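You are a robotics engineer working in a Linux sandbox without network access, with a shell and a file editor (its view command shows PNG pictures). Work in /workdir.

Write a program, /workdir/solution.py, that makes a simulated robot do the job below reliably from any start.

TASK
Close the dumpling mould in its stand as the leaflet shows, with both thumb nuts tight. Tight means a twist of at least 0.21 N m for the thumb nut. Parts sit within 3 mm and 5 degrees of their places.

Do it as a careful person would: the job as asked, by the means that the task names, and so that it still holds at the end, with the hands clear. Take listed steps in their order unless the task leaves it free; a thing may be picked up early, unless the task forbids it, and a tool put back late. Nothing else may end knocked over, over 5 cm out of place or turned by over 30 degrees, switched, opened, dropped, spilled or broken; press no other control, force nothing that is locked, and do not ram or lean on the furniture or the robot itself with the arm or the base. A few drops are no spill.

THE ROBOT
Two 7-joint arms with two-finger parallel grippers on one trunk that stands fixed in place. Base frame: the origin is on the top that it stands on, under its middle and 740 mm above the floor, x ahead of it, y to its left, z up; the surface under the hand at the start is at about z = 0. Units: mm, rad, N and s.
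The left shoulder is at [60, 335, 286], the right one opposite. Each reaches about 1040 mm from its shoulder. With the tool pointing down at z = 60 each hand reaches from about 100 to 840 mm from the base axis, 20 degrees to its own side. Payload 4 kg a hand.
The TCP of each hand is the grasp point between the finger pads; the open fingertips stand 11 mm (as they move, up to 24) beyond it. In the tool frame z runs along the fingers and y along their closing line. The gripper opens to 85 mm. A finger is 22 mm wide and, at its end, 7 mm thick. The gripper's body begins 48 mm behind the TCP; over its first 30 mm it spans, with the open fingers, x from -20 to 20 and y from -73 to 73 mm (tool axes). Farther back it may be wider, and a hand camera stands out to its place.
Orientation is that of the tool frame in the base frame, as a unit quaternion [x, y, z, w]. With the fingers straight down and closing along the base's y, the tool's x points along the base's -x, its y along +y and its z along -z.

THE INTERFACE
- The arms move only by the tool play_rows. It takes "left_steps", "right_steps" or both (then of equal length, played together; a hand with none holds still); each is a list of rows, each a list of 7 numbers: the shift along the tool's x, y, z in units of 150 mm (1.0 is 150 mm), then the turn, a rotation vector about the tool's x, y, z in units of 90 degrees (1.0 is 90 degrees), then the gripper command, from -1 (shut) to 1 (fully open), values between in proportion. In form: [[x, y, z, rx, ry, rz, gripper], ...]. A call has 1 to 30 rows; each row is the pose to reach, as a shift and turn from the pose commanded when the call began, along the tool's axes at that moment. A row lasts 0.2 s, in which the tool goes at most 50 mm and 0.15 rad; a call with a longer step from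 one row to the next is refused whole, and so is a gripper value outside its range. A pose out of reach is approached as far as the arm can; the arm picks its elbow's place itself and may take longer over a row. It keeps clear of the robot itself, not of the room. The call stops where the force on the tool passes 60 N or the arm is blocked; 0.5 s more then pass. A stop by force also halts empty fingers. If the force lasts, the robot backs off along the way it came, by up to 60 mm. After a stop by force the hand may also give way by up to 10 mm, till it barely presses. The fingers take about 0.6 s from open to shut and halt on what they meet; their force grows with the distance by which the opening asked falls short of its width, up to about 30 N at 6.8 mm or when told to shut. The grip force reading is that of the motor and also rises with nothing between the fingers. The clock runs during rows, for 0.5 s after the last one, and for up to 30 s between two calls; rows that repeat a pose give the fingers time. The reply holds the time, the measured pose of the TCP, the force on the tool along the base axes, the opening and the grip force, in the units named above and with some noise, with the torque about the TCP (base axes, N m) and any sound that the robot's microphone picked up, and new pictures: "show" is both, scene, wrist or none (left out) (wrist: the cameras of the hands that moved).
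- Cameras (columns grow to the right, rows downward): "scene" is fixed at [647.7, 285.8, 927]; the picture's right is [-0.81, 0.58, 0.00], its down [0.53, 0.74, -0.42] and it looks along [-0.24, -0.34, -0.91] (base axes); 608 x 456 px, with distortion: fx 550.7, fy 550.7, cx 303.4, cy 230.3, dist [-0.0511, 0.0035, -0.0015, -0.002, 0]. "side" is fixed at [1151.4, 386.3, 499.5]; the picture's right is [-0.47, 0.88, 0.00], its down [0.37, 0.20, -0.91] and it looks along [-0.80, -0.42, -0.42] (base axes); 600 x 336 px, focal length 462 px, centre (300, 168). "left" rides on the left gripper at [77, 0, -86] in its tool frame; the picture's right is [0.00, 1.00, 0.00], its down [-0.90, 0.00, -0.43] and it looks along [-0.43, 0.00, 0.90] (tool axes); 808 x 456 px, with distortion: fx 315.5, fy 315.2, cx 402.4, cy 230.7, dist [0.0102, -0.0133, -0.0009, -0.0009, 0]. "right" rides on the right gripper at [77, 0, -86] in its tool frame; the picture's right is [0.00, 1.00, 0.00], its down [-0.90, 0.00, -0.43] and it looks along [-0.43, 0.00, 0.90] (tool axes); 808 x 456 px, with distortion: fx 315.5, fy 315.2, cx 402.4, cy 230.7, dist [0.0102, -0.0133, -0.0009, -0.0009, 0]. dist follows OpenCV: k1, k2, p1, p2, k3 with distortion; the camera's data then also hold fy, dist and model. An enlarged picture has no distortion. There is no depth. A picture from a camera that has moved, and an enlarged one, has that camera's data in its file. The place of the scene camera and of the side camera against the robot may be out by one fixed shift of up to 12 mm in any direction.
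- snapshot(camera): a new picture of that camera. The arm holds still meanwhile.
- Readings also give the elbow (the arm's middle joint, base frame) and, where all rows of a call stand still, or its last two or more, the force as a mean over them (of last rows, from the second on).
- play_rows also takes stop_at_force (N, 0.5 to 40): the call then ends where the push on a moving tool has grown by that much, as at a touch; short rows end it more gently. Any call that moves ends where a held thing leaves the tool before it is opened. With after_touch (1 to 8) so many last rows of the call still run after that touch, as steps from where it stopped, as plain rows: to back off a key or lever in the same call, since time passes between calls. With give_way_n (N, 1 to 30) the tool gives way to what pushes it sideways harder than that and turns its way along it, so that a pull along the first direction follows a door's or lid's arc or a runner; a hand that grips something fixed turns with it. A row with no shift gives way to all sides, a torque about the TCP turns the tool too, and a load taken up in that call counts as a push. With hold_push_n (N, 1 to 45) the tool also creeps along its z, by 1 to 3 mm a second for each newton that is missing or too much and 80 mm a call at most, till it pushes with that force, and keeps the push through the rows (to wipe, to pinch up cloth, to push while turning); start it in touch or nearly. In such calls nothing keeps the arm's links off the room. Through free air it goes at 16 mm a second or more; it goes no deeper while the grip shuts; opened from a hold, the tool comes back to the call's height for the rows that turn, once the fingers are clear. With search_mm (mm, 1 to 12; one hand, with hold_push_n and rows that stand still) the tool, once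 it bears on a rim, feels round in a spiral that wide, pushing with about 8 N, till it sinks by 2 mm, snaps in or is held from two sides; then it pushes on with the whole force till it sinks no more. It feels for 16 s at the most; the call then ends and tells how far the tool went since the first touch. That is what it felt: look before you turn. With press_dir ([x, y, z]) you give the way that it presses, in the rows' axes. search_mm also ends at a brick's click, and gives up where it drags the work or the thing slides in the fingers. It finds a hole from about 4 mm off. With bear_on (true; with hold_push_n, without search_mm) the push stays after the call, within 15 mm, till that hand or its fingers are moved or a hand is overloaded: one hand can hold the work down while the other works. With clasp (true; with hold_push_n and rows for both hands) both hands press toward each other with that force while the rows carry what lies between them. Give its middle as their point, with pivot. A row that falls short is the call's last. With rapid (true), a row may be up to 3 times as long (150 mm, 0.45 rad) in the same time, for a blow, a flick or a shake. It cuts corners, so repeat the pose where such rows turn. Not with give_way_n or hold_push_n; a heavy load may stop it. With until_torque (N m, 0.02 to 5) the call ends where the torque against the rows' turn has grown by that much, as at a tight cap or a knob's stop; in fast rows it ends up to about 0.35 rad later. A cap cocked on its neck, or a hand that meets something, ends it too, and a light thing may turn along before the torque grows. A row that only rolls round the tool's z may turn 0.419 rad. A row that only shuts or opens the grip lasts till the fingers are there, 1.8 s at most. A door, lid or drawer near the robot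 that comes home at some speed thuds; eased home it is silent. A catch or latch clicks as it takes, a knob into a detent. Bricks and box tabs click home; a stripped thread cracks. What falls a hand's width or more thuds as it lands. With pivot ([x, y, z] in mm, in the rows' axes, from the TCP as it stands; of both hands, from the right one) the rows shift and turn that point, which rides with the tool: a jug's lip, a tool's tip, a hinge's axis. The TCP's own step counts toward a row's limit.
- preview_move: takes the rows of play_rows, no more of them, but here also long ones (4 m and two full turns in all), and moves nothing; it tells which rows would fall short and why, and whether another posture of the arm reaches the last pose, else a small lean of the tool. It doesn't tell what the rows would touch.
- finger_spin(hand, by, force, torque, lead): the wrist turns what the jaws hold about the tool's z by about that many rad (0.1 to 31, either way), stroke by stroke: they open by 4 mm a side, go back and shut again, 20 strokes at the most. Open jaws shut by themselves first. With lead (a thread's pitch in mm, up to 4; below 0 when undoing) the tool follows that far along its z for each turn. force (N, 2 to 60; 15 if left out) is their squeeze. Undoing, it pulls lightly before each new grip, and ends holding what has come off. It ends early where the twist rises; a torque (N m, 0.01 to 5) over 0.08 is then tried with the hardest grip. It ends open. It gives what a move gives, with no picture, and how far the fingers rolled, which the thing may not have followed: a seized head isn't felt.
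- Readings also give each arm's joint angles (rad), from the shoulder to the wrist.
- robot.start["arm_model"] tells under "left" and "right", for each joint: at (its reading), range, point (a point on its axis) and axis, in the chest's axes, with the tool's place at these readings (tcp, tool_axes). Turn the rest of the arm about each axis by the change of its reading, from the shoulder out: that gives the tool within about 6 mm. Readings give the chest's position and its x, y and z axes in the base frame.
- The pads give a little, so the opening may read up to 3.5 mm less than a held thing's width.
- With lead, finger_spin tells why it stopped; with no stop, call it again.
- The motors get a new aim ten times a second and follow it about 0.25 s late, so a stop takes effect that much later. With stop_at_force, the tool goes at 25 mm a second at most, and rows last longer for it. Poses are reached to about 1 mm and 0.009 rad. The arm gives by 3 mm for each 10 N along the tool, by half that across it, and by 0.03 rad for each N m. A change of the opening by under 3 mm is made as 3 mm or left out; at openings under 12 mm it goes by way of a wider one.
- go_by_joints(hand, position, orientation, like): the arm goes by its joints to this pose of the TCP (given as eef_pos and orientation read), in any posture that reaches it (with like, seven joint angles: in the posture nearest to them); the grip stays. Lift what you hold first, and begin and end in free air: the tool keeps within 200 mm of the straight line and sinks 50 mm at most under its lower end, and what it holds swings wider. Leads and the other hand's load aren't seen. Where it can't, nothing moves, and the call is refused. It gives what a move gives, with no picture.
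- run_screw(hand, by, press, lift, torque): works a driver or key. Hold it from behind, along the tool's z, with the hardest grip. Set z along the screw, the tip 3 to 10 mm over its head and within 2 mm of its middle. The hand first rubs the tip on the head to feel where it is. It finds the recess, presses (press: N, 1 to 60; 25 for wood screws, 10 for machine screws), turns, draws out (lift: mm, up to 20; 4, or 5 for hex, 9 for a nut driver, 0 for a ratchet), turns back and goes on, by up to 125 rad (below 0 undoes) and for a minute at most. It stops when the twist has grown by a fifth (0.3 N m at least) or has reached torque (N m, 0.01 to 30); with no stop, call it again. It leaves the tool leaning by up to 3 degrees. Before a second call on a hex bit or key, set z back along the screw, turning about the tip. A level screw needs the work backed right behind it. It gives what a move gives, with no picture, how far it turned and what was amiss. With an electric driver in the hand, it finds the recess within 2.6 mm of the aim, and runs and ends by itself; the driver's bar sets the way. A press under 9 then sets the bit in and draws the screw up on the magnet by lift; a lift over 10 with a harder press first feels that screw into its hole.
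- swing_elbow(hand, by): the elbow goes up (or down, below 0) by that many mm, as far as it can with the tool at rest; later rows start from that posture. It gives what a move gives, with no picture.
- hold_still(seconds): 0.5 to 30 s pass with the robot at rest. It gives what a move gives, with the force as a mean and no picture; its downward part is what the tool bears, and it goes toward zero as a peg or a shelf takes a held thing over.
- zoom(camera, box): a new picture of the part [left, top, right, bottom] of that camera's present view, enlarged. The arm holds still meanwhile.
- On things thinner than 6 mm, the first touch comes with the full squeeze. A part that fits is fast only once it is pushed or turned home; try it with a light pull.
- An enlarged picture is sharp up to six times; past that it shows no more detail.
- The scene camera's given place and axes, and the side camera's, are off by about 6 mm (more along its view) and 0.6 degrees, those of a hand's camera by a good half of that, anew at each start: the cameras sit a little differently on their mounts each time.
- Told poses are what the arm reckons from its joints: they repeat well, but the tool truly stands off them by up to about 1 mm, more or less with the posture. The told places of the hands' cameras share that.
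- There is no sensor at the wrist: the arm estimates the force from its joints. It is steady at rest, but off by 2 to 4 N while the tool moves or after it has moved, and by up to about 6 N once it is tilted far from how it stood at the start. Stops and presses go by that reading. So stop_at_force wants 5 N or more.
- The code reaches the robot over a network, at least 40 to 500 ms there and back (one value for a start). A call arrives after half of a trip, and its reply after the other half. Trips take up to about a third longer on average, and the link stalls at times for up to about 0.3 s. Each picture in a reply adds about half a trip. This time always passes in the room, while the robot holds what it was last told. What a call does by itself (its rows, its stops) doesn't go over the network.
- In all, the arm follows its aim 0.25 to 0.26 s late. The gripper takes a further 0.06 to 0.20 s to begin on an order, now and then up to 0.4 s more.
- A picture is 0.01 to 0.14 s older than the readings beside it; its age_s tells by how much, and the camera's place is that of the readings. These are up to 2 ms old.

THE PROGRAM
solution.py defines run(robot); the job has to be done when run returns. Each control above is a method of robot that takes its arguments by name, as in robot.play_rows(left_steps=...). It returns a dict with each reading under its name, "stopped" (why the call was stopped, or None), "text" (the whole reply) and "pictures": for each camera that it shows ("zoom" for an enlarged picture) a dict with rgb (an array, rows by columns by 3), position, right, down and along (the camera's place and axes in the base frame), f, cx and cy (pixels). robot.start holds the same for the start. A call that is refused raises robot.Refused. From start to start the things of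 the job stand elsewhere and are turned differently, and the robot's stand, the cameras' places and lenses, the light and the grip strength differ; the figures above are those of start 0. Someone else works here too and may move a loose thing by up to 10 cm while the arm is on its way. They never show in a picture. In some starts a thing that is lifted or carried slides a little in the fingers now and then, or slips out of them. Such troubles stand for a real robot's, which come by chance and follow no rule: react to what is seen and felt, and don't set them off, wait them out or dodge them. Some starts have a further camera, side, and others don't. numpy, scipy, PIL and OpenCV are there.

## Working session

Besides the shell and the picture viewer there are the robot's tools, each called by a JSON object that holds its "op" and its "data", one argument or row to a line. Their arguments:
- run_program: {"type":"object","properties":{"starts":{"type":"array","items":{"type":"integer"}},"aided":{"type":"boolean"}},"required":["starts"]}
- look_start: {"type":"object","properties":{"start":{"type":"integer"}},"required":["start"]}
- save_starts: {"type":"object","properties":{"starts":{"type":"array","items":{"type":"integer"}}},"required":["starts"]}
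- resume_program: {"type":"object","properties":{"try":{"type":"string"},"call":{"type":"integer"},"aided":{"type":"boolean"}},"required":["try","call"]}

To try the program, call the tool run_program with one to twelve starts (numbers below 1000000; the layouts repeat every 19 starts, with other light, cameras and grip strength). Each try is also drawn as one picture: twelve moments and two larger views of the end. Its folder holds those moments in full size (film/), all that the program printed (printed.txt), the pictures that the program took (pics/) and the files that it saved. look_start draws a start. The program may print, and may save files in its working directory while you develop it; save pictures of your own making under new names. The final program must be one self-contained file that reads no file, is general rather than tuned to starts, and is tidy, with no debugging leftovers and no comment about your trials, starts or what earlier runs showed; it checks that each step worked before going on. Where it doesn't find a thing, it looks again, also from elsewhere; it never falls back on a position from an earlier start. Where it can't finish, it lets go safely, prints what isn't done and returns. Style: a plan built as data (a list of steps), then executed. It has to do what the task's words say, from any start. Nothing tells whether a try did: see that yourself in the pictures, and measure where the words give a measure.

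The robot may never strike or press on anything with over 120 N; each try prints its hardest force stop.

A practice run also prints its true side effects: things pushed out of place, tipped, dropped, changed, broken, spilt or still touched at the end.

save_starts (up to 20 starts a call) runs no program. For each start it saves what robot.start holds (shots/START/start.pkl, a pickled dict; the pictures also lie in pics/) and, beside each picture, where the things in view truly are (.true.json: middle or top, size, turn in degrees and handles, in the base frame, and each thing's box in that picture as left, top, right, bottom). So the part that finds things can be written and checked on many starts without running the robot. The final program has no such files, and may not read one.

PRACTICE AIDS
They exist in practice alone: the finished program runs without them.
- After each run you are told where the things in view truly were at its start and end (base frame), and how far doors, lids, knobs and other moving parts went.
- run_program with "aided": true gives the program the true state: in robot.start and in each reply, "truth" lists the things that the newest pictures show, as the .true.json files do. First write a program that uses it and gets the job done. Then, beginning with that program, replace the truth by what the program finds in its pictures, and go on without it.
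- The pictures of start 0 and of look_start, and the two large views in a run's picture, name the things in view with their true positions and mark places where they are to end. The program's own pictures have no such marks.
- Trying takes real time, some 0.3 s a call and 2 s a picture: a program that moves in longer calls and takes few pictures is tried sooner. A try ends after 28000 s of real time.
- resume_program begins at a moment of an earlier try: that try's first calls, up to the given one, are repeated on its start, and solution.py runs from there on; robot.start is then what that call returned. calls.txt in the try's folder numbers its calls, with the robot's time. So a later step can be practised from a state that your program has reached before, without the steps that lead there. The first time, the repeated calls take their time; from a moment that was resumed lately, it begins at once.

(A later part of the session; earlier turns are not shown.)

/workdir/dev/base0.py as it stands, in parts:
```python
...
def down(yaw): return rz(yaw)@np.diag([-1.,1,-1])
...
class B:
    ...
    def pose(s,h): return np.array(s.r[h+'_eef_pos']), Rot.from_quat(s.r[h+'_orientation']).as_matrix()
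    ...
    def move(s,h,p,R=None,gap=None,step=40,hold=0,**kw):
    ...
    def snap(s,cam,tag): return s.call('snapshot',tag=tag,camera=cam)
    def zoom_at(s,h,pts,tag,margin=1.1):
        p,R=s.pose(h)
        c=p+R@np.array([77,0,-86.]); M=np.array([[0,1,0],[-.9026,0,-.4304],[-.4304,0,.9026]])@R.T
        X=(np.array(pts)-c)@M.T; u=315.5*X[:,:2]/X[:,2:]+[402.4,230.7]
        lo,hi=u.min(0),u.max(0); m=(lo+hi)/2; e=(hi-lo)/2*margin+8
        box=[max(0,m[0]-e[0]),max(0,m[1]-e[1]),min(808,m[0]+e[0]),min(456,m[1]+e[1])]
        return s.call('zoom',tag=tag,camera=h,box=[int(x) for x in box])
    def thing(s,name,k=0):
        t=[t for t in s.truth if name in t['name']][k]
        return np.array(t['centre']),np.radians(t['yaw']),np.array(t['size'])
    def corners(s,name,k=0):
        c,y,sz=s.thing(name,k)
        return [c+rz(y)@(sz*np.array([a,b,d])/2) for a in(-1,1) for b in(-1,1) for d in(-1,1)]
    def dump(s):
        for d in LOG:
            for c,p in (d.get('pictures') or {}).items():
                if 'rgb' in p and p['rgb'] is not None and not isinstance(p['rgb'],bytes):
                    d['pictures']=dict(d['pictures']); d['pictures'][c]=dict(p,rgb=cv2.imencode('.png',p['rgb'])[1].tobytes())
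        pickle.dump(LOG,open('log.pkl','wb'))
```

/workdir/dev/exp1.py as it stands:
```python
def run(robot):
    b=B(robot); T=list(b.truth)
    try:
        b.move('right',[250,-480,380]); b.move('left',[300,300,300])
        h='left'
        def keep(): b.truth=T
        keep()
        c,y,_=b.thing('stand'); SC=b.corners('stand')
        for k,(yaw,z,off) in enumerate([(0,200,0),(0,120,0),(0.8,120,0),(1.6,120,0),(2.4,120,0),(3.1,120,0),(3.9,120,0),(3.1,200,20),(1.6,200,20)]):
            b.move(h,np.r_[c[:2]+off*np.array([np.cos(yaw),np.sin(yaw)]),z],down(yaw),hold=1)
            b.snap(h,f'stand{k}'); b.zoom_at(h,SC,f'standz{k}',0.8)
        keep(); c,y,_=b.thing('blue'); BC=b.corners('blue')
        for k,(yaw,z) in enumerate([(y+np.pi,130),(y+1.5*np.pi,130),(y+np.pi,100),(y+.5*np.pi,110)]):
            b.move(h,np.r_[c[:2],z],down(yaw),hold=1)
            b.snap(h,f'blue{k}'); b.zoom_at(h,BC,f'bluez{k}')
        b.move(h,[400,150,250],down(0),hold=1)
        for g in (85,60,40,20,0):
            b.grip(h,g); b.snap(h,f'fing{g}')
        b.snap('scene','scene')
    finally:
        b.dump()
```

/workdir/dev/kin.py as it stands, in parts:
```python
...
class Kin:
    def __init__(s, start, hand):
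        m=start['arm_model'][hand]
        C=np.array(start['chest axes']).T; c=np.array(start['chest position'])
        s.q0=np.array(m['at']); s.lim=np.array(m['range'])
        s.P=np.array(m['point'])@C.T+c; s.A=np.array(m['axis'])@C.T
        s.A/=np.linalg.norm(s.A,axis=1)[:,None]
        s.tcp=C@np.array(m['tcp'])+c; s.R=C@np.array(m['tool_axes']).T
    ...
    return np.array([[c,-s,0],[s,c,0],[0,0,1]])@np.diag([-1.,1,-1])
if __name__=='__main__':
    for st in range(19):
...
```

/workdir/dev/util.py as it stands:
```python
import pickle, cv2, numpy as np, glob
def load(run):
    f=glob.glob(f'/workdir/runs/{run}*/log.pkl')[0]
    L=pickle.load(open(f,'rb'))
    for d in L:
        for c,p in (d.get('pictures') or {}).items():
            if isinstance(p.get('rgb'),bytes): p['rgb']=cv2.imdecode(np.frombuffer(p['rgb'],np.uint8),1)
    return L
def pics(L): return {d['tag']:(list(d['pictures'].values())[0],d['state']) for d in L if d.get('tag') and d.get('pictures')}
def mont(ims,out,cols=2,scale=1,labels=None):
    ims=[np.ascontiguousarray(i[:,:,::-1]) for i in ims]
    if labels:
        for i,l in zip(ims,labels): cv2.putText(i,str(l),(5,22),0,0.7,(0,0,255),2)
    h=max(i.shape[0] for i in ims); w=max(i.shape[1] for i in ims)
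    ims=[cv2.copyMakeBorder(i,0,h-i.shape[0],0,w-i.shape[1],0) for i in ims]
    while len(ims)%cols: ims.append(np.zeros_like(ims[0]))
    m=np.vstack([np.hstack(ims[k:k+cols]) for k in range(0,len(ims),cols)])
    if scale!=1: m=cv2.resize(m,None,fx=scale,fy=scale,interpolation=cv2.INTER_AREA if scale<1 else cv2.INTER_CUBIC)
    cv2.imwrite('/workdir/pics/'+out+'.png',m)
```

View /workdir/pics/a.png

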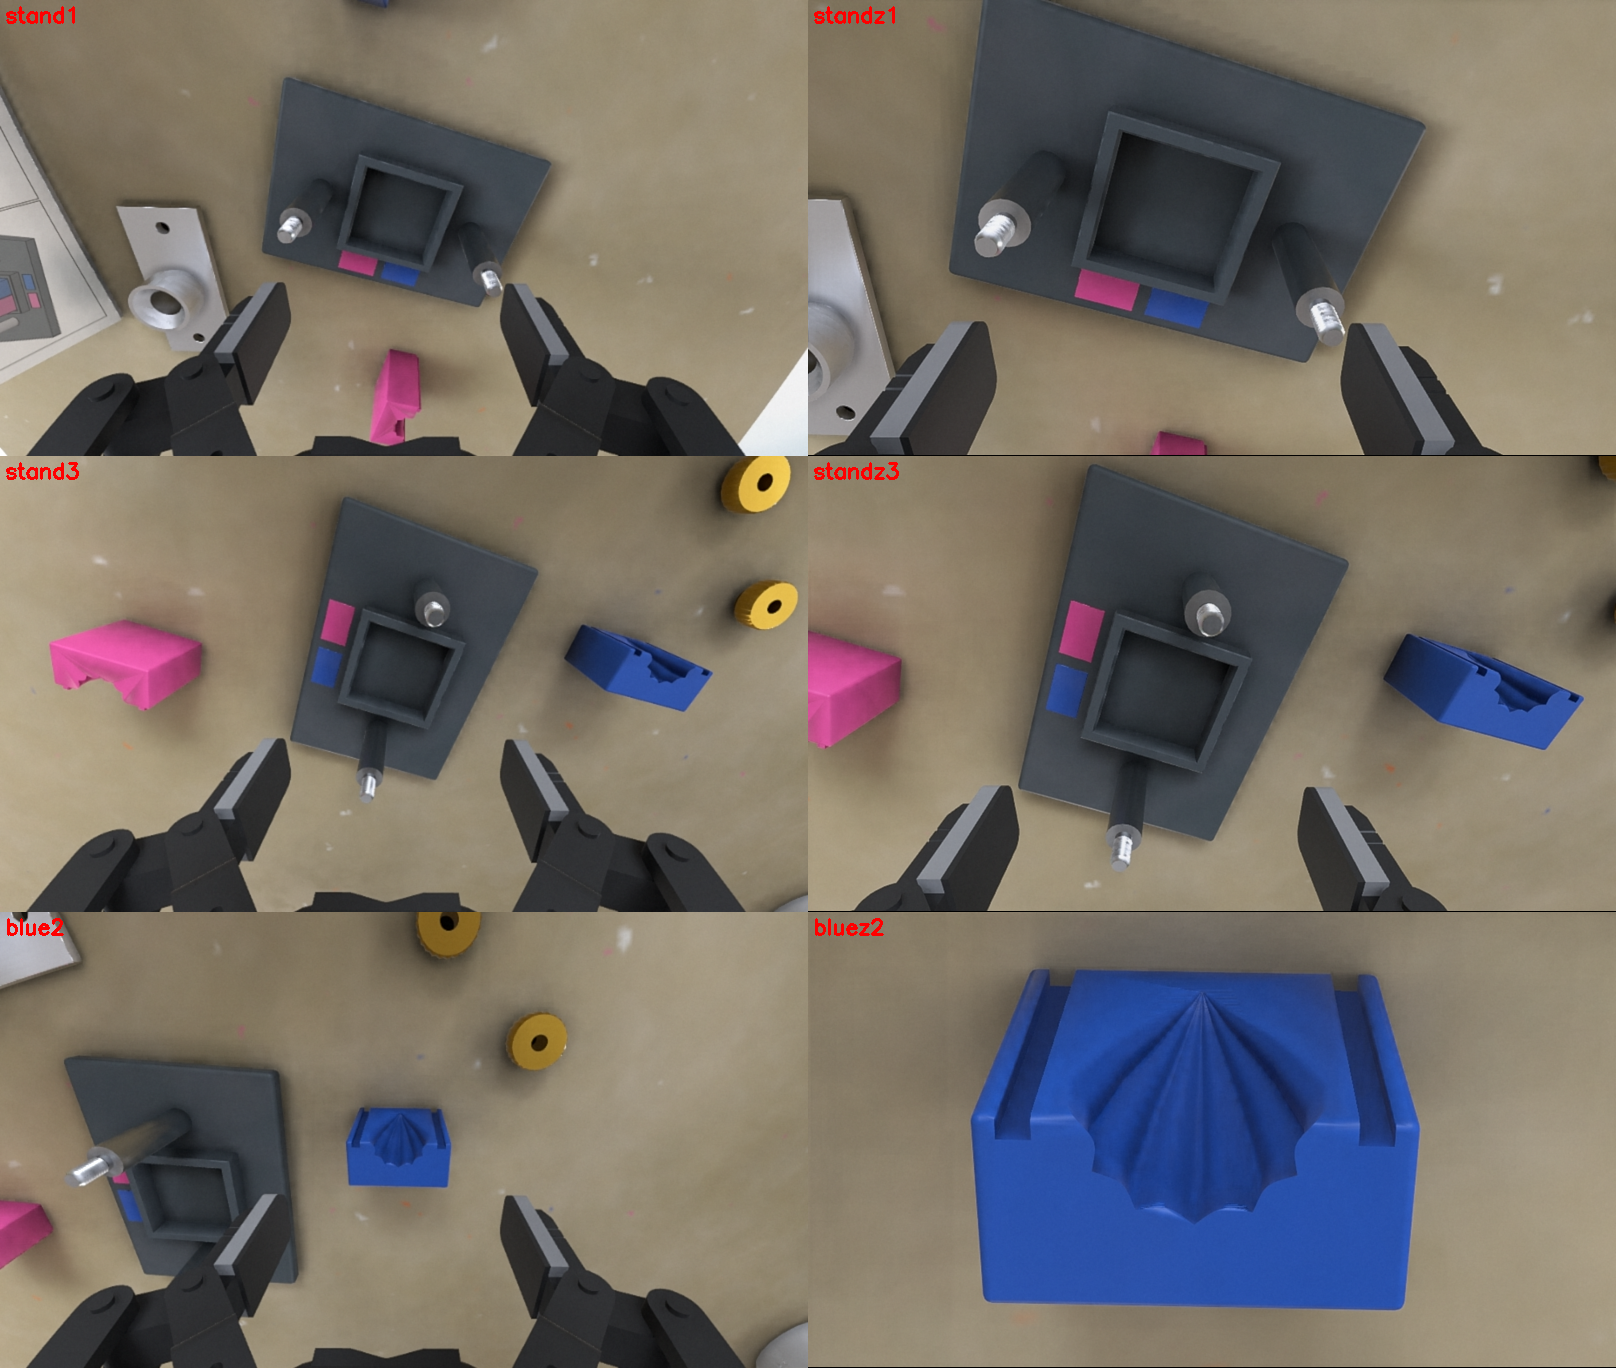

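View /workdir/pics/b.png

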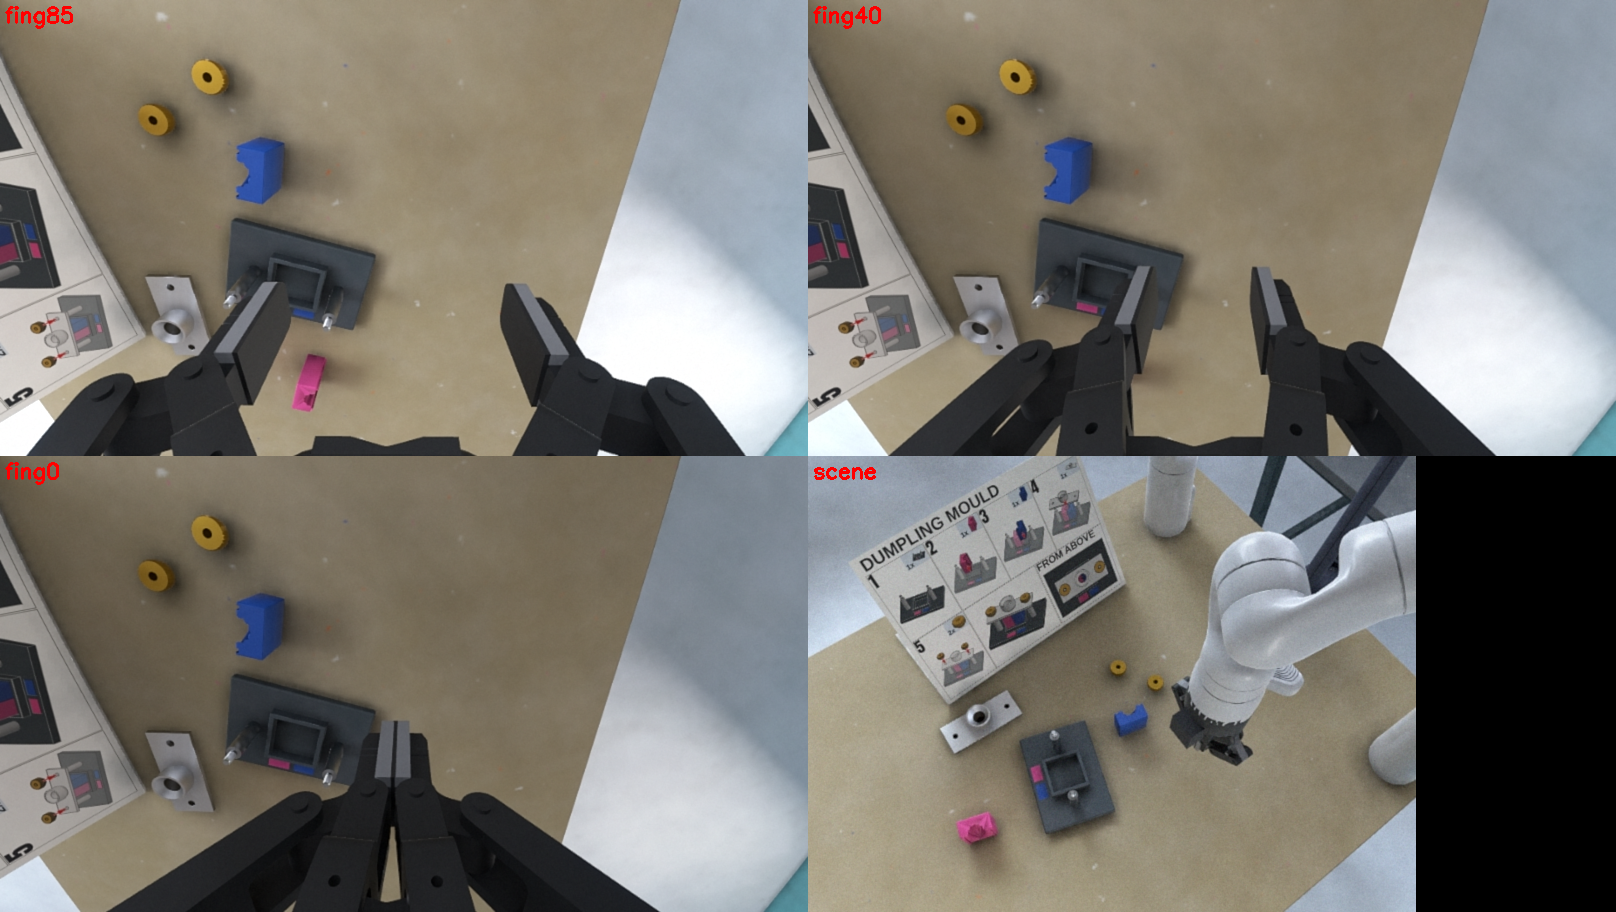

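```bash
cd /workdir/dev; cat > exp2.py <<'EOF'
def lean(yaw,t): return down(yaw)@Rot.from_rotvec([0,t,0]).as_matrix()
def run(robot):
    b=B(robot); T=list(b.truth)
    try:
        b.move('right',[250,-480,380])
        h='left'
        def keep(): b.truth=T
        for name,kk,tag,views in [
            ('stand',0,'stand',[(0,120,0),(1.5,120,0),(3,120,0),(4,120,0),(2,200,0)]),
            ('pink',0,'pink',[(3.1,100,0),(1.55,100,0),(0,100,0),(0,130,0)]),
            ('plate',0,'plate',[(0,110,0),(1.5,110,0),(3.1,110,0)]),
            ('nut',0,'nut',[(0,70,0),(1.5,70,0),(0,40,80)]),
            ('blue',0,'blue',[(0.85,100,0),(2.4,100,0),(4,100,0)])]:
            keep(); c,y,_=b.thing(name,kk); SC=b.corners(name,kk)
            p,R=b.pose(h); b.move(h,np.r_[p[:2],200]); b.move(h,np.r_[c[:2],200],down(1.5))
            for k,(yaw,z,off) in enumerate(views):
                b.move(h,np.r_[c[:2]-off*np.array([np.cos(yaw),np.sin(yaw)]),z],down(yaw),hold=2)
                b.snap(h,f'{tag}{k}'); b.zoom_at(h,SC,f'{tag}z{k}',1.0)
    finally:
        b.dump()
EOF
cat base0.py exp2.py > ../solution.py
```

```text
(no output)
```

{"op": "run_program", "data": {
  "starts": [16],
  "aided": true
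}}

```text
start 16: the program ran to its end; ended at 88 s after 65 calls; force stops 0; side effects: none; picture: runs/004_start16/film.png
truly, at the start (base frame, mm): mould stand middle [426.0, 44.0, 41.0], turned 102.0 degrees; pink mould half middle [406.0, 225.0, 26.0], turned -173.0 degrees; blue mould half middle [406.0, -126.0, 26.0], turned -26.0 degrees; funnel plate middle [449.0, 370.0, 16.0], turned 4.0 degrees; thumb nut middle [227.0, 68.0, 9.0], turned -22.0 degrees; thumb nut middle [285.0, 79.0, 9.0], turned 94.0 degrees; leaflet middle [663.0, 114.0, 133.0], turned -94.0 degrees
truly, at the end (base frame, mm): mould stand middle [426.0, 44.0, 41.0], turned 102.0 degrees; pink mould half middle [406.0, 225.0, 26.0], turned -173.0 degrees; blue mould half middle [406.0, -126.0, 26.0], turned -26.0 degrees; funnel plate middle [449.0, 370.0, 16.0], turned 4.0 degrees; thumb nut middle [227.0, 68.0, 9.0], turned -22.0 degrees; thumb nut middle [285.0, 79.0, 9.0], turned 94.0 degrees; leaflet middle [663.0, 114.0, 133.0], turned -94.0 degrees
[405.9 224.8 200. ] err [-0.2 -0.3  0.8] [-0.    -0.002  0.   ] F [-0.3, 0.2, -0.3] gap 85.1 0.1 q [-0.258, 0.328, -0.698, 1.927, 0.25, 0.967, 2.59] stop None
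move left [449. 370. 200.] err [-0.6  1.1 -0.1] [0.0058 0.0026 0.0043] F [1.0, 0.4, 1.4] gap 85.1 0.1 q [-0.325, 0.335, -0.288, 1.841, 0.12, 0.983, 1.62] stop None
move left [449. 370. 110.] err [ 0.5 -0.7  0. ] [0.    0.004 0.002] F [0.4, 1.2, 1.9] gap 85.1 0.0 q [-0.524, 0.553, -0.59, 1.958, 0.436, 0.763, 2.819] stop None
move left [449. 370. 110.] err [-0.1  0.  -0.1] [-0.0028  0.0001 -0.0014] F [1.1, 0.0, 0.3] gap 85.1 0.1 q [-0.251, 0.482, -0.197, 1.974, 0.14, 0.698, 1.614] stop None
move left [449. 370. 110.] err [-0.4 -0.2  0.5] [-0.     -0.002  -0.0024] F [0.4, -0.1, 1.4] gap 85.1 0.0 q [0.079, 0.469, 0.251, 1.988, -0.176, 0.703, 0.326] stop None
move left [448.6 369.8 200. ] err [ 0.3 -0.1 -0.2] [-0.    -0.002 -0.002] F [0.3, 0.6, 0.5] gap 85.1 0.1 q [0.113, 0.316, 0.283, 1.862, -0.105, 0.976, 0.26] stop None
move left [227.  68. 200.] err [-0.2 -0.5 -0.8] [ 0.0041 -0.0044 -0.0027] F [2.0, 0.7, -0.7] gap 85.1 0.1 q [0.721, 0.169, -0.326, 2.07, 0.075, 0.916, 0.555] stop None
move left [227.  68.  70.] err [-0.8 -0.1  0.8] [-0.004  0.008  0.006] F [-0.3, -0.7, 2.3] gap 85.1 0.0 q [0.621, 0.501, -0.489, 2.257, 0.485, 0.485, 1.641] stop None
move left [227.  68.  70.] err [ 0.5 -0.4 -0.3] [-0.0001 -0.0028  0.0029] F [0.4, 1.1, 0.9] gap 85.1 0.1 q [0.963, 0.449, -0.049, 2.269, 0.054, 0.426, 0.583] stop None
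move left [147.  68.  40.] err [-0.2  0.5  0. ] [ 0.002 -0.002 -0.006] F [2.4, -1.5, -1.0] gap 85.1 0.0 q [1.007, 0.529, -0.318, 2.395, 0.6, 0.288, 1.285] stop None
move left [146.8  68.5 200. ] err [0.2 0.9 0.1] [-0.004 -0.004 -0.   ] F [1.2, 0.3, 0.0] gap 85.1 0.2 q [0.545, 0.117, -0.761, 2.157, 0.108, 0.899, 1.778] stop None
move left [ 406. -126.  200.] err [ 0.5 -0.4 -2.6] [0.0047 0.0126 0.0029] F [0.6, 1.6, 1.5] gap 85.1 0.0 q [0.801, 0.735, -0.232, 1.154, 0.154, 1.281, 0.618] stop None
move left [ 406. -126.  100.] err [0.8 0.  0.1] [-0.002  -0.0053 -0.0006] F [1.4, 0.7, -0.7] gap 85.1 0.1 q [0.73, 0.848, -0.368, 1.307, 0.321, 1.04, 1.147] stop None
move left [ 406. -126.  100.] err [-0.2 -0.3  0.1] [ 0.0007  0.0019 -0.0038] F [0.8, 0.7, 0.2] gap 85.1 0.0 q [0.939, 0.812, 0.037, 1.312, -0.031, 1.019, -0.154] stop None
move left [ 406. -126.  100.] err [0.9 0.  0.4] [ 0.0035 -0.0028 -0.0009] F [0.5, -0.2, -1.1] gap 85.1 0.0 q [1.147, 0.836, 0.429, 1.323, -0.356, 1.059, -1.525] stop None
```

```bash
cd /workdir/dev; python3 -c "
from util import *
L=load('004'); P=pics(L)
t=['pinkz0','pinkz2','platez0','platez1','nutz0','nutz2']
mont([P[k][0]['rgb'] for k in t],'a',labels=t)
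"
```

```text
(no output)
```

View /workdir/pics/a.png

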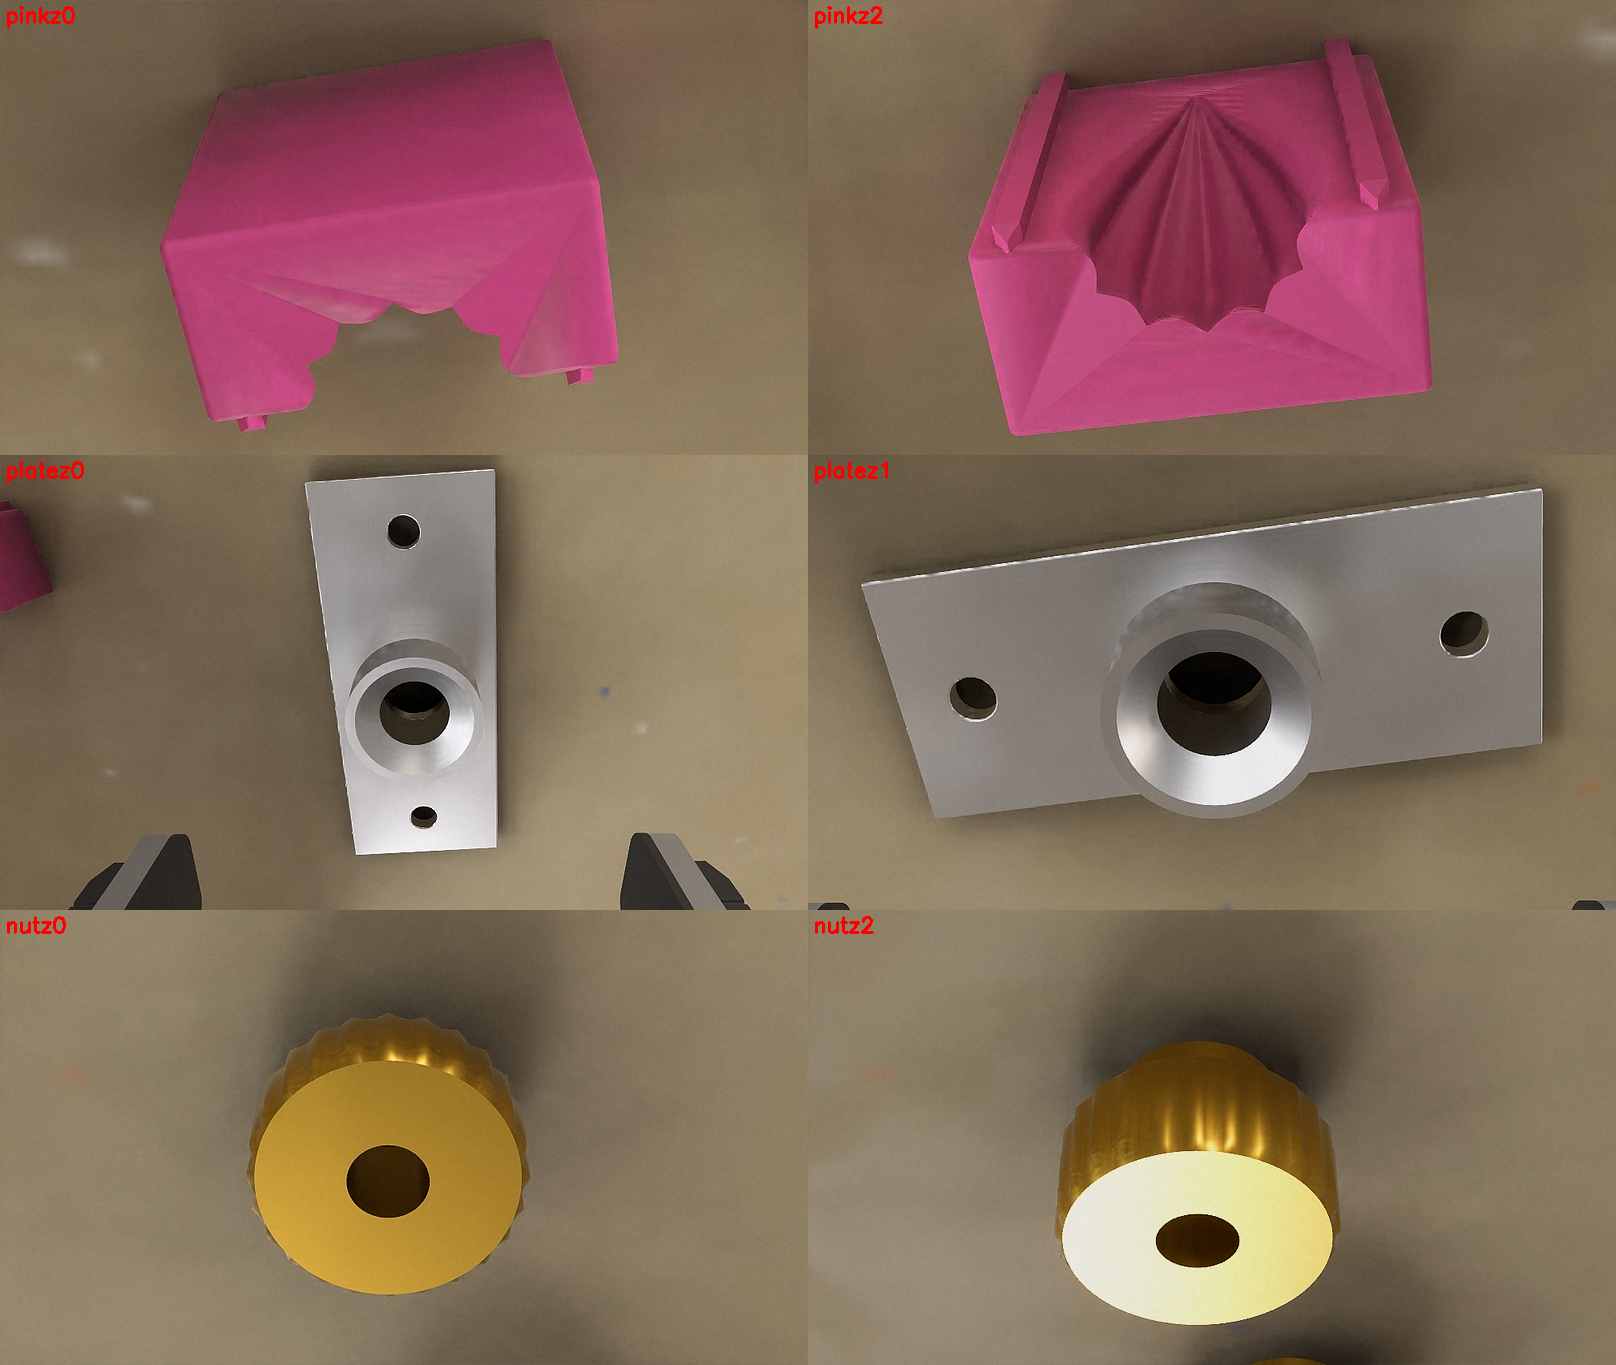

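```bash
cd /workdir/dev; cat > dims.py <<'EOF'
import numpy as np, cv2, sys
from util import *
from scipy.optimize import least_squares
from scipy.spatial.transform import Rotation as Rot
def rz(a):
    c,s=np.cos(a),np.sin(a); return np.array([[c,-s,0],[s,c,0],[0,0,1.]])
def cam(p,m):
    A=np.array([p['right'],p['down'],p['along']]).T
    u,_,v=np.linalg.svd(A); A=u@v
    return np.array(p['position'])+A@m[:3], A@Rot.from_rotvec(m[3:6]).as_matrix()
def proj(p,c,A,X):
    Y=(X-c)@A; x=Y[:,0]/Y[:,2]; y=Y[:,1]/Y[:,2]
    if 'dist' in p:
        k1,k2,p1,p2,k3=p['dist']; r=x*x+y*y; s=1+k1*r+k2*r*r
        x,y=x*s+2*p1*x*y+p2*(r+2*x*x), y*s+p1*(r+2*y*y)+2*p2*x*y
    return np.c_[p['f']*x+p['cx'],p.get('fy',p['f'])*y+p['cy']]
def line(a,b,n=12):
    a,b=np.array(a,float),np.array(b,float); t=np.linspace(.1,.9,n)[:,None]
    return a+(b-a)*t, np.tile((b-a)/np.linalg.norm(b-a),(n,1))
def rect(cx,cy,hx,hy,z,n=12):
    c=[(cx-hx,cy-hy,z),(cx+hx,cy-hy,z),(cx+hx,cy+hy,z),(cx-hx,cy+hy,z)]
    return [line(c[i],c[(i+1)%4],n) for i in range(4)]
def circ(cx,cy,z,r,n=24):
    a=np.arange(n)*2*np.pi/n
    return np.c_[cx+r*np.cos(a),cy+r*np.sin(a),np.full(n,z)], np.c_[-np.sin(a),np.cos(a),0*a]
def boxsil(lo,hi,r,eye,eye0,n=14):
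    lo=np.array(lo,float)+r; hi=np.array(hi,float)-r; out=[]
    for k in range(3):
        i,j=(k+1)%3,(k+2)%3
        for si in(-1,1):
            for sj in(-1,1):
                a=lo.copy(); a[i]=hi[i] if si>0 else lo[i]; a[j]=hi[j] if sj>0 else lo[j]
                b=a.copy(); b[k]=hi[k]
                d=eye-a; d[k]=0; e=eye0[1]; d0=eye0[0]-np.where(np.arange(3)==i,e[1] if si>0 else e[0],e[1] if sj>0 else e[0])
                if (si*d0[i]>0)==(sj*d0[j]>0): continue
                nrm=np.zeros(3); nrm[i],nrm[j]=-d[j],d[i]; nrm/=np.linalg.norm(nrm)
                if nrm[i]*si+nrm[j]*sj<0: nrm=-nrm
                out.append(line(a+r*nrm,b+r*nrm,n))
    return out
def cylsil(cx,cy,z0,z1,r,eye,n=6):
    d=np.array([eye[0]-cx,eye[1]-cy]); D=np.linalg.norm(d); a=np.arctan2(d[1],d[0]); b=np.arccos(min(1,r/D))
    return [line((cx+r*np.cos(a+s*b),cy+r*np.sin(a+s*b),z0),(cx+r*np.cos(a+s*b),cy+r*np.sin(a+s*b),z1),n) for s in(-1,1)]
def stand(d,eye,e0):
    E=boxsil((-d['L'],-d['W'],0),(d['L'],d['W'],d['H']),d['r'],eye,(e0,np.array([[-83,-58,2],[83,58,10]])))
    E+=rect(0,0,d['ix'],d['iy'],d['ph'])+rect(0,0,d['ox'],d['oy'],d['ph'])
    for s in(-1,1):
        E+=rect(s*d['mx'],d['my'],d['mw'],d['mh'],d['mz'],6)
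        E+=[circ(s*d['px'],0,d['pz'],d['pr']),circ(s*d['px'],0,d['sz'],d['st'],12)]+cylsil(s*d['px'],0,68,80,d['sr'],eye)
    return E
def plate(d,eye,e0):
    E=rect(0,0,d['L'],d['W'],d['H'],20)
    E+=[circ(s*d['px'],0,d['H'],d['hr']) for s in(-1,1)]+[circ(0,0,d['fz'],d['fr']),circ(0,0,d['fz'],d['fi']),circ(0,0,d['tz'],d['tr'])]
    return E
def nut(d,eye,e0):
    return [circ(0,0,d['H'],d['r'],40),circ(0,0,d['H'],d['hr'])]
def half(d,eye,e0):
    return boxsil((-d['T'],-d['W'],0),(d['T'],d['W'],d['H']),d['r'],eye,(e0,np.array([[-12,-25,1],[12,25,51]])),20)
MOD=dict(stand=stand,plate=plate,nut=nut,pink=half,blue=half)
D0=dict(stand=dict(L=85,W=60,H=12,r=2,ix=26.5,iy=26.5,ox=31.5,oy=31.5,ph=24,mx=14,my=-45,mw=12,mh=8,mz=12.2,px=52,pz=64,pr=8,sz=82,st=3,sr=4),
 plate=dict(L=68,W=28,H=6,px=52,hr=5,fz=32,fr=22,fi=19,tz=20,tr=12),nut=dict(H=17,r=14,hr=4.4),pink=dict(T=13,W=26,H=52,r=1),blue=dict(T=13,W=26,H=52,r=1))
def measure(img,uv,n,reach):
    s=np.arange(-reach-1,reach+1.01,.5); t=np.c_[-n[:,1],n[:,0]]; acc=0
    for o in(-2,-1,0,1,2):
        q=uv[:,None]+n[:,None]*s[None,:,None]+o*t[:,None]
        acc=acc+cv2.remap(img,q[...,0].astype('f4'),q[...,1].astype('f4'),cv2.INTER_LINEAR,borderMode=cv2.BORDER_REPLICATE)
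    g=np.linalg.norm(acc[:,2:]-acc[:,:-2],axis=2)/5; s=s[1:-1]
    k=np.clip((g*np.exp(-(s/reach)**2)).argmax(1),1,len(s)-2); i=np.arange(len(k))
    for _ in range(2): k=np.clip(k+np.sign(g[i,k+1]-g[i,k-1]).astype(int)*(np.maximum(g[i,k+1],g[i,k-1])>g[i,k]),1,len(s)-2)
    a,b,c=g[i,k-1],g[i,k],g[i,k+1]
    off=s[k]+.25*np.clip((a-c)/np.minimum(a-2*b+c,-1e-6),-1,1)
    ok=(b>2)&(uv[:,0]>3)&(uv[:,1]>3)&(uv[:,0]<img.shape[1]-3)&(uv[:,1]<img.shape[0]-3)
    return off,ok
def solve(views,poses,D,m0,free,reaches):
    keys=[(o,k) for o in poses for k in D[o] if (o,k) in free]; objs=list(poses)
    x=np.r_[m0,np.concatenate([poses[o] for o in objs]),[D[o][k] for o,k in keys],np.zeros(3*len(views))]
    nv=len(x)-3*len(views)
    def model(x,i,e0=None):
        o,p,img,_=views[i]; d=dict(D[o])
        for j,(oo,k) in enumerate(keys):
            if oo==o: d[k]=x[6+3*len(objs)+j]
        q=x[6+3*objs.index(o):][:3]; R=rz(q[2]); t=np.r_[q[:2],0]+x[nv+3*i:nv+3*i+3]
        c,A=cam(p,x[:6]); eye=R.T@(c-t)
        E=MOD[o](d,eye,eye if e0 is None else e0); X=np.vstack([e[0] for e in E])@R.T+t; T=np.vstack([e[1] for e in E])@R.T
        return proj(p,c,A,X),proj(p,c,A,X+.1*T),eye,p['f']/np.linalg.norm(eye)
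    for reach,freed in reaches:
        M=[]
        for i,v in enumerate(views):
            uv,u2,eye,sc=model(x,i); t=u2-uv; t/=np.linalg.norm(t,axis=1)[:,None]; n=np.c_[t[:,1],-t[:,0]]
            off,ok=measure(v[2],uv,n,max(2,int(reach*sc))); M.append((uv+n*off[:,None],n,ok,eye,sc))
        x0=x.copy()
        def res(x):
            r=[(((model(x,i,m[3])[0]-m[0])*m[1]).sum(1)*m[2]/m[4]) for i,m in enumerate(M)]
            return np.concatenate(r)
        pri=np.r_[[.01]*3,[1]*3,np.zeros(3*len(objs)),np.full(len(keys),.05 if freed else 100),np.full(3*len(views),1.0)]
        ref=np.r_[np.zeros(6),x0[6:nv],np.zeros(3*len(views))]
        for it in range(3):
            r=res(x); J=np.array([(res(x+1e-4*np.eye(len(x))[j])-r)/1e-4 for j in range(len(x))]).T if it==0 else J
            w=1/(1+(r/(reach*.25))**2)
            x=x-np.linalg.solve(J.T@(J*w[:,None])+np.diag(pri**2+1e-9),J.T@(w*r)+pri**2*(x-ref))
        print(reach,np.median(abs(r[r!=0])).round(3),x[:3].round(2),np.degrees(x[3:6]).round(2),flush=True)
    for j,o in enumerate(objs): print(o,x[6+3*j:8+3*j].round(2),np.degrees(x[8+3*j]).round(2),{k:round(x[6+3*len(objs)+i],2) for i,(oo,k) in enumerate(keys) if oo==o})
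    print(x[nv:].reshape(-1,3).round(2))
    ims=[]
    for i,v in enumerate(views):
        im=v[1]['rgb'].copy()
        for u in model(x,i)[0]: cv2.circle(im,(int(u[0]*8),int(u[1]*8)),8,(0,255,0),-1,cv2.LINE_AA,3)
        ims.append(im)
    return ims
if __name__=='__main__':
    P=pics(load('004'))
    V=lambda o,t:(o,P[t][0],cv2.GaussianBlur(np.sqrt(P[t][0]['rgb'].astype('f4'))*16,(0,0),.8),t)
    views=[V('stand',f'standz{k}') for k in range(5)]+[V('plate',f'platez{k}') for k in range(3)]+[V('nut',f'nutz{k}') for k in range(3)]+[V('blue',f'bluez{k}') for k in range(3)]+[V('pink',f'pinkz{k}') for k in range(4)]
    poses=dict(stand=[426,44,np.radians(102)],plate=[449,370,np.radians(4)],nut=[227,68,0],blue=[406,-126,np.radians(-26)],pink=[407,225,np.radians(-173)])
    free={(o,k) for o in D0 for k in D0[o]}-{('stand','L'),('stand','W'),('plate','L'),('plate','W'),('pink','H'),('blue','H')}
    ims=solve(views,poses,D0,np.zeros(6),free,[(5,0),(4,0),(3,0),(3,1),(2,1),(2,1),(1.5,1),(1,1),(.7,1),(.5,1)])
    mont([ims[k] for k in (0,1,6,10)],'a')
EOF
time python3 dims.py
```

```text
5 0.923 [ 2.85 -1.07  3.05] [-0.08 -0.41  1.19]
4 0.351 [ 6.66 -1.59  4.09] [-0.24 -1.53  3.7 ]
3 0.27 [10.11 -1.22  4.56] [-0.2  -2.62  6.22]
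3 0.088 [10.42 -1.12  5.04] [-0.17 -2.71  6.38]
2 0.063 [10.77 -1.08  4.91] [-0.19 -2.82  6.56]
2 0.061 [10.67 -1.07  4.89] [-0.18 -2.78  6.47]
1.5 0.053 [10.23 -1.12  4.76] [-0.19 -2.64  6.15]
1 0.071 [ 5.36 -1.65  4.34] [-0.19 -1.05  2.81]
0.7 0.052 [ 3.03 -1.7   4.31] [-0.19 -0.3   1.24]
0.5 0.046 [ 2.72 -1.66  4.35] [-0.18 -0.2   1.03]
stand [426.13  43.89] 100.7 {'H': np.float64(13.9), 'r': np.float64(3.57), 'ix': np.float64(26.79), 'iy': np.float64(27.11), 'ox': np.float64(32.69), 'oy': np.float64(32.78), 'ph': np.float64(25.15), 'mx': np.float64(16.02), 'my': np.float64(-46.18), 'mw': np.float64(13.05), 'mh': np.float64(7.97), 'mz': np.float64(13.86), 'px': np.float64(52.04), 'pz': np.float64(65.88), 'pr': np.float64(7.96), 'sz': np.float64(81.98), 'st': np.float64(3.2), 'sr': np.float64(4.04)}
plate [450.01 369.68] 2.72 {'H': np.float64(5.7), 'px': np.float64(51.99), 'hr': np.float64(4.88), 'fz': np.float64(32.09), 'fr': np.float64(21.0), 'fi': np.float64(17.96), 'tz': np.float64(25.08), 'tr': np.float64(10.91)}
nut [215.99  54.34] -13996834.44 {'H': np.float64(17.57), 'r': np.float64(30.92), 'hr': np.float64(18.33)}
blue [ 406.64 -126.13] -27.04 {'T': np.float64(13.01), 'W': np.float64(26.03), 'r': np.float64(1.29)}
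pink [407.91 225.3 ] -173.91 {'T': np.float64(13.06), 'W': np.float64(26.03), 'r': np.float64(1.25)}
[[ 0.06  0.06 -0.05]
 [-0.    0.03 -0.09]
 [-0.11 -0.15  0.13]
 [ 0.09  0.18 -0.06]
 [-0.04 -0.12  0.05]
 [-0.18 -0.12 -0.04]
 [ 0.01  0.09 -0.02]
 [ 0.17  0.03  0.06]
 [-0.   -0.   -0.  ]
 [ 0.    0.    0.  ]
 [-0.    0.   -0.  ]
 [-0.01  0.04  0.02]
 [ 0.15  0.02  0.11]
 [-0.14 -0.06 -0.14]
 [-0.05 -0.09  0.07]
 [-0.03  0.18 -0.04]
 [-0.01 -0.02  0.09]
 [ 0.08 -0.07 -0.07]]
real	0m12.662s
user	0m13.751s
sys	0m0.232s
```

View /workdir/pics/a.png

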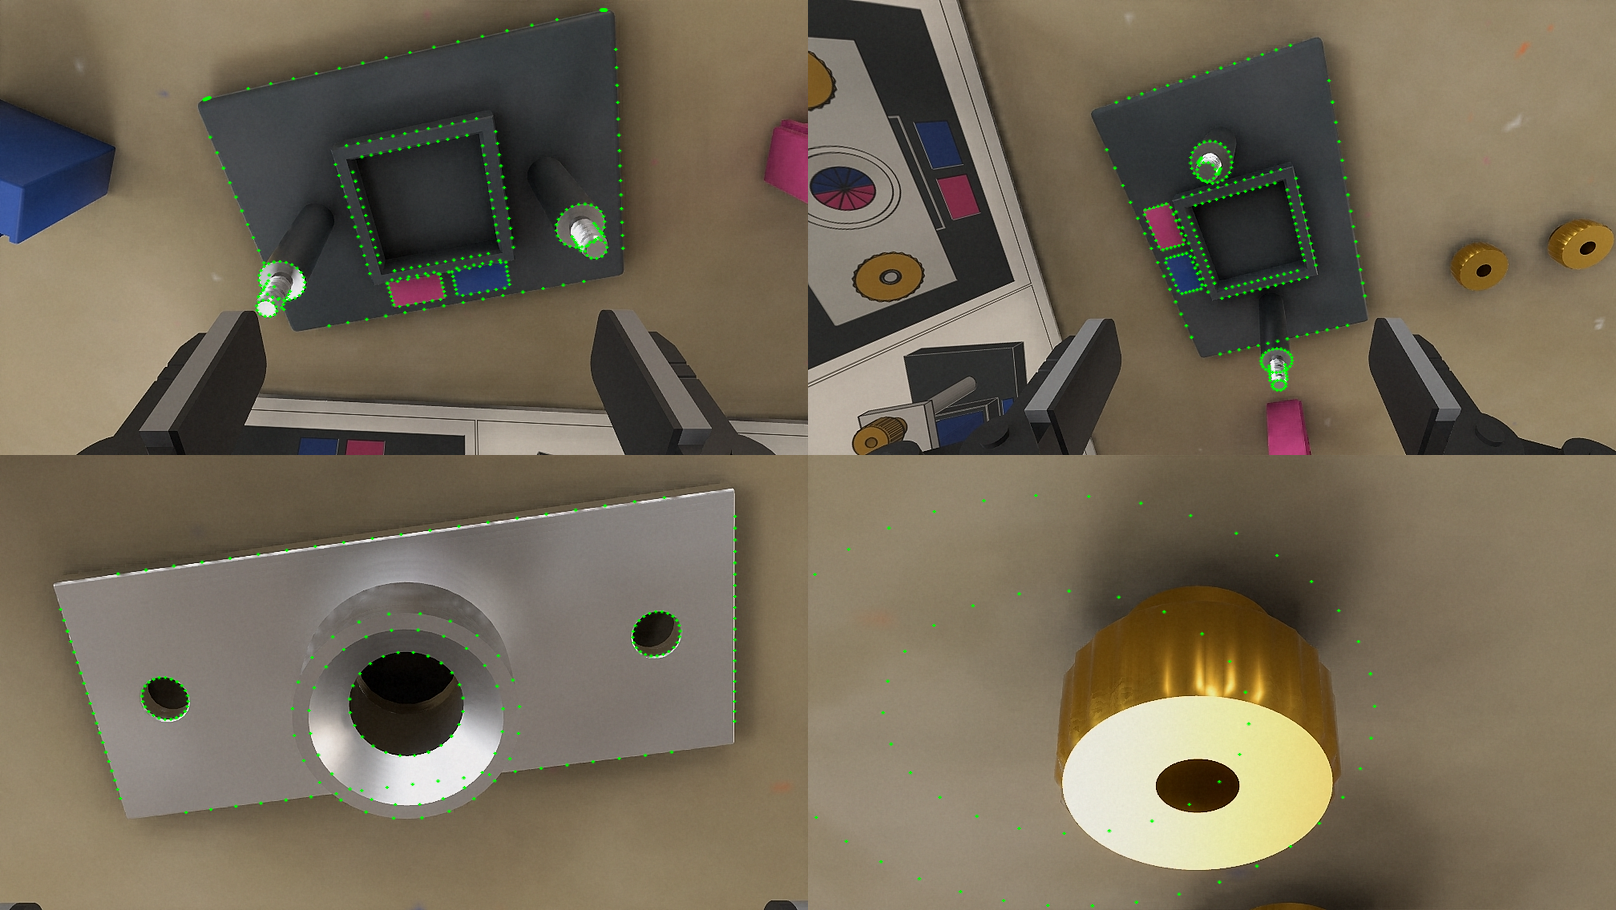

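```bash
cd /workdir/dev; python3 - <<'EOF'
s=open('dims.py').read()
s=s.replace("pri=np.r_[[.01]*3,[1]*3,np.zeros(3*len(objs)),","pri=np.r_[[.03]*3,[20]*3,np.full(3*len(objs),.01),")
s=s.replace("H=12,r=2,ix=26.5,iy=26.5,ox=31.5,oy=31.5,ph=24,mx=14,my=-45,mw=12,mh=8,mz=12.2,px=52,pz=64,pr=8,sz=82,st=3,","H=14,r=3,ix=26.8,iy=26.8,ox=32.8,oy=32.8,ph=25.5,mx=16,my=-46,mw=13,mh=8,mz=14,px=52,pz=66,pr=8,sz=82,st=3.2,")
s=s.replace("fr=22,fi=19,tz=20,tr=12","fr=21,fi=18,tz=25,tr=11")
s=s.replace("np.zeros(6),free,[(5,0),(4,0),(3,0),(3,1),(2,1),(2,1),(1.5,1),(1,1),(.7,1),(.5,1)]","np.array([1.5,-1.6,4.3,-.003,0,0]),free,[(2.5,0),(2,0),(1.5,0),(1,0),(1,1),(1,1),(.7,1),(.7,1),(.5,1),(.5,1)]")
s=s.replace("round(x[6+3*len(objs)+i],2)","round(float(x[6+3*len(objs)+i]),2)").replace("    print(x[nv:].reshape(-1,3).round(2))","    print(x[nv:].reshape(-1,3).std(0).round(2))")
s=s.replace("""    mont([ims[k] for k in (0,1,6,10)],'a')""","""    mont([ims[k] for k in (0,8,10,11)],'a')
    P=pics(load('003'))
    views=[V('stand',f'standz{k}') for k in range(9)]+[V('blue',f'bluez{k}') for k in range(4)]
    poses=dict(stand=[545,20,np.radians(73)],blue=[402,8,np.radians(-103)])
    ims=solve(views,poses,D0,np.zeros(6),free,[(6,0),(4,0),(2.5,0),(2,0),(1.5,0),(1,0),(1,1),(1,1),(.7,1),(.7,1),(.5,1),(.5,1)])
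""")
open('dims.py','w').write(s)
EOF
python3 dims.py
```

```text
2.5 0.113 [ 1.64 -1.71  4.12] [-0.2   0.14  0.35]
2 0.09 [ 1.7  -1.76  4.11] [-0.22  0.13  0.41]
1.5 0.085 [ 1.51 -1.8   4.12] [-0.23  0.19  0.26]
1 0.082 [ 1.35 -1.82  4.11] [-0.23  0.24  0.13]
1 0.049 [ 1.4  -1.65  4.3 ] [-0.17  0.22  0.14]
1 0.043 [ 1.66 -1.67  4.3 ] [-0.18  0.13  0.34]
0.7 0.042 [ 1.67 -1.68  4.33] [-0.18  0.13  0.34]
0.7 0.041 [ 1.67 -1.68  4.34] [-0.18  0.13  0.33]
0.5 0.039 [ 1.67 -1.68  4.34] [-0.18  0.13  0.33]
0.5 0.04 [ 1.67 -1.67  4.35] [-0.18  0.13  0.33]
stand [426.16  43.88] 101.48 {'H': 14.48, 'r': 4.29, 'ix': 26.76, 'iy': 26.96, 'ox': 32.68, 'oy': 32.75, 'ph': 25.24, 'mx': 16.0, 'my': -46.13, 'mw': 13.04, 'mh': 7.97, 'mz': 14.02, 'px': 52.0, 'pz': 65.99, 'pr': 7.95, 'sz': 82.09, 'st': 3.19, 'sr': 4.04}
plate [450.01 369.69] 3.5 {'H': 5.69, 'px': 51.98, 'hr': 4.88, 'fz': 32.09, 'fr': 20.99, 'fi': 17.96, 'tz': 25.07, 'tr': 10.91}
nut [227.48  68.23] -4346.73 {'H': 17.28, 'r': 14.0, 'hr': 4.35}
blue [ 406.64 -126.13] -26.26 {'T': 13.0, 'W': 26.02, 'r': 1.29}
pink [407.91 225.31] -173.13 {'T': 13.06, 'W': 26.03, 'r': 1.25}
[0.09 0.11 0.08]
6 0.587 [ 0.24  0.92 -4.97] [ 0.39  0.55 -0.9 ]
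4 0.177 [ 3.37 -0.16 -5.63] [ 0.12 -0.28 -0.18]
2.5 0.139 [ 3.63 -0.19 -5.59] [ 0.11 -0.35 -0.11]
2 0.131 [ 3.65 -0.2  -5.59] [ 0.1  -0.36 -0.1 ]
1.5 0.124 [ 3.61 -0.19 -5.57] [ 0.11 -0.35 -0.13]
1 0.118 [ 3.57 -0.19 -5.56] [ 0.11 -0.33 -0.16]
1 0.089 [ 3.66 -0.42 -4.62] [ 0.12 -0.36 -0.13]
1 0.089 [ 3.61 -0.48 -4.59] [ 0.11 -0.34 -0.15]
0.7 0.078 [ 3.58 -0.39 -4.84] [ 0.11 -0.33 -0.17]
0.7 0.077 [ 3.57 -0.39 -4.84] [ 0.11 -0.33 -0.17]
0.5 0.074 [ 3.54 -0.37 -4.99] [ 0.1  -0.32 -0.19]
0.5 0.073 [ 3.54 -0.38 -5.  ] [ 0.1  -0.32 -0.2 ]
stand [545.89  19.67] 73.07 {'H': 14.15, 'r': 4.13, 'ix': 26.18, 'iy': 27.67, 'ox': 32.76, 'oy': 32.54, 'ph': 25.23, 'mx': 15.98, 'my': -46.1, 'mw': 13.11, 'mh': 8.01, 'mz': 13.84, 'px': 52.01, 'pz': 65.6, 'pr': 7.99, 'sz': 81.43, 'st': 3.41, 'sr': 4.06}
blue [402.24   7.98] -103.49 {'T': 12.98, 'W': 25.96, 'r': 1.3}
[0.09 0.12 0.14]
```

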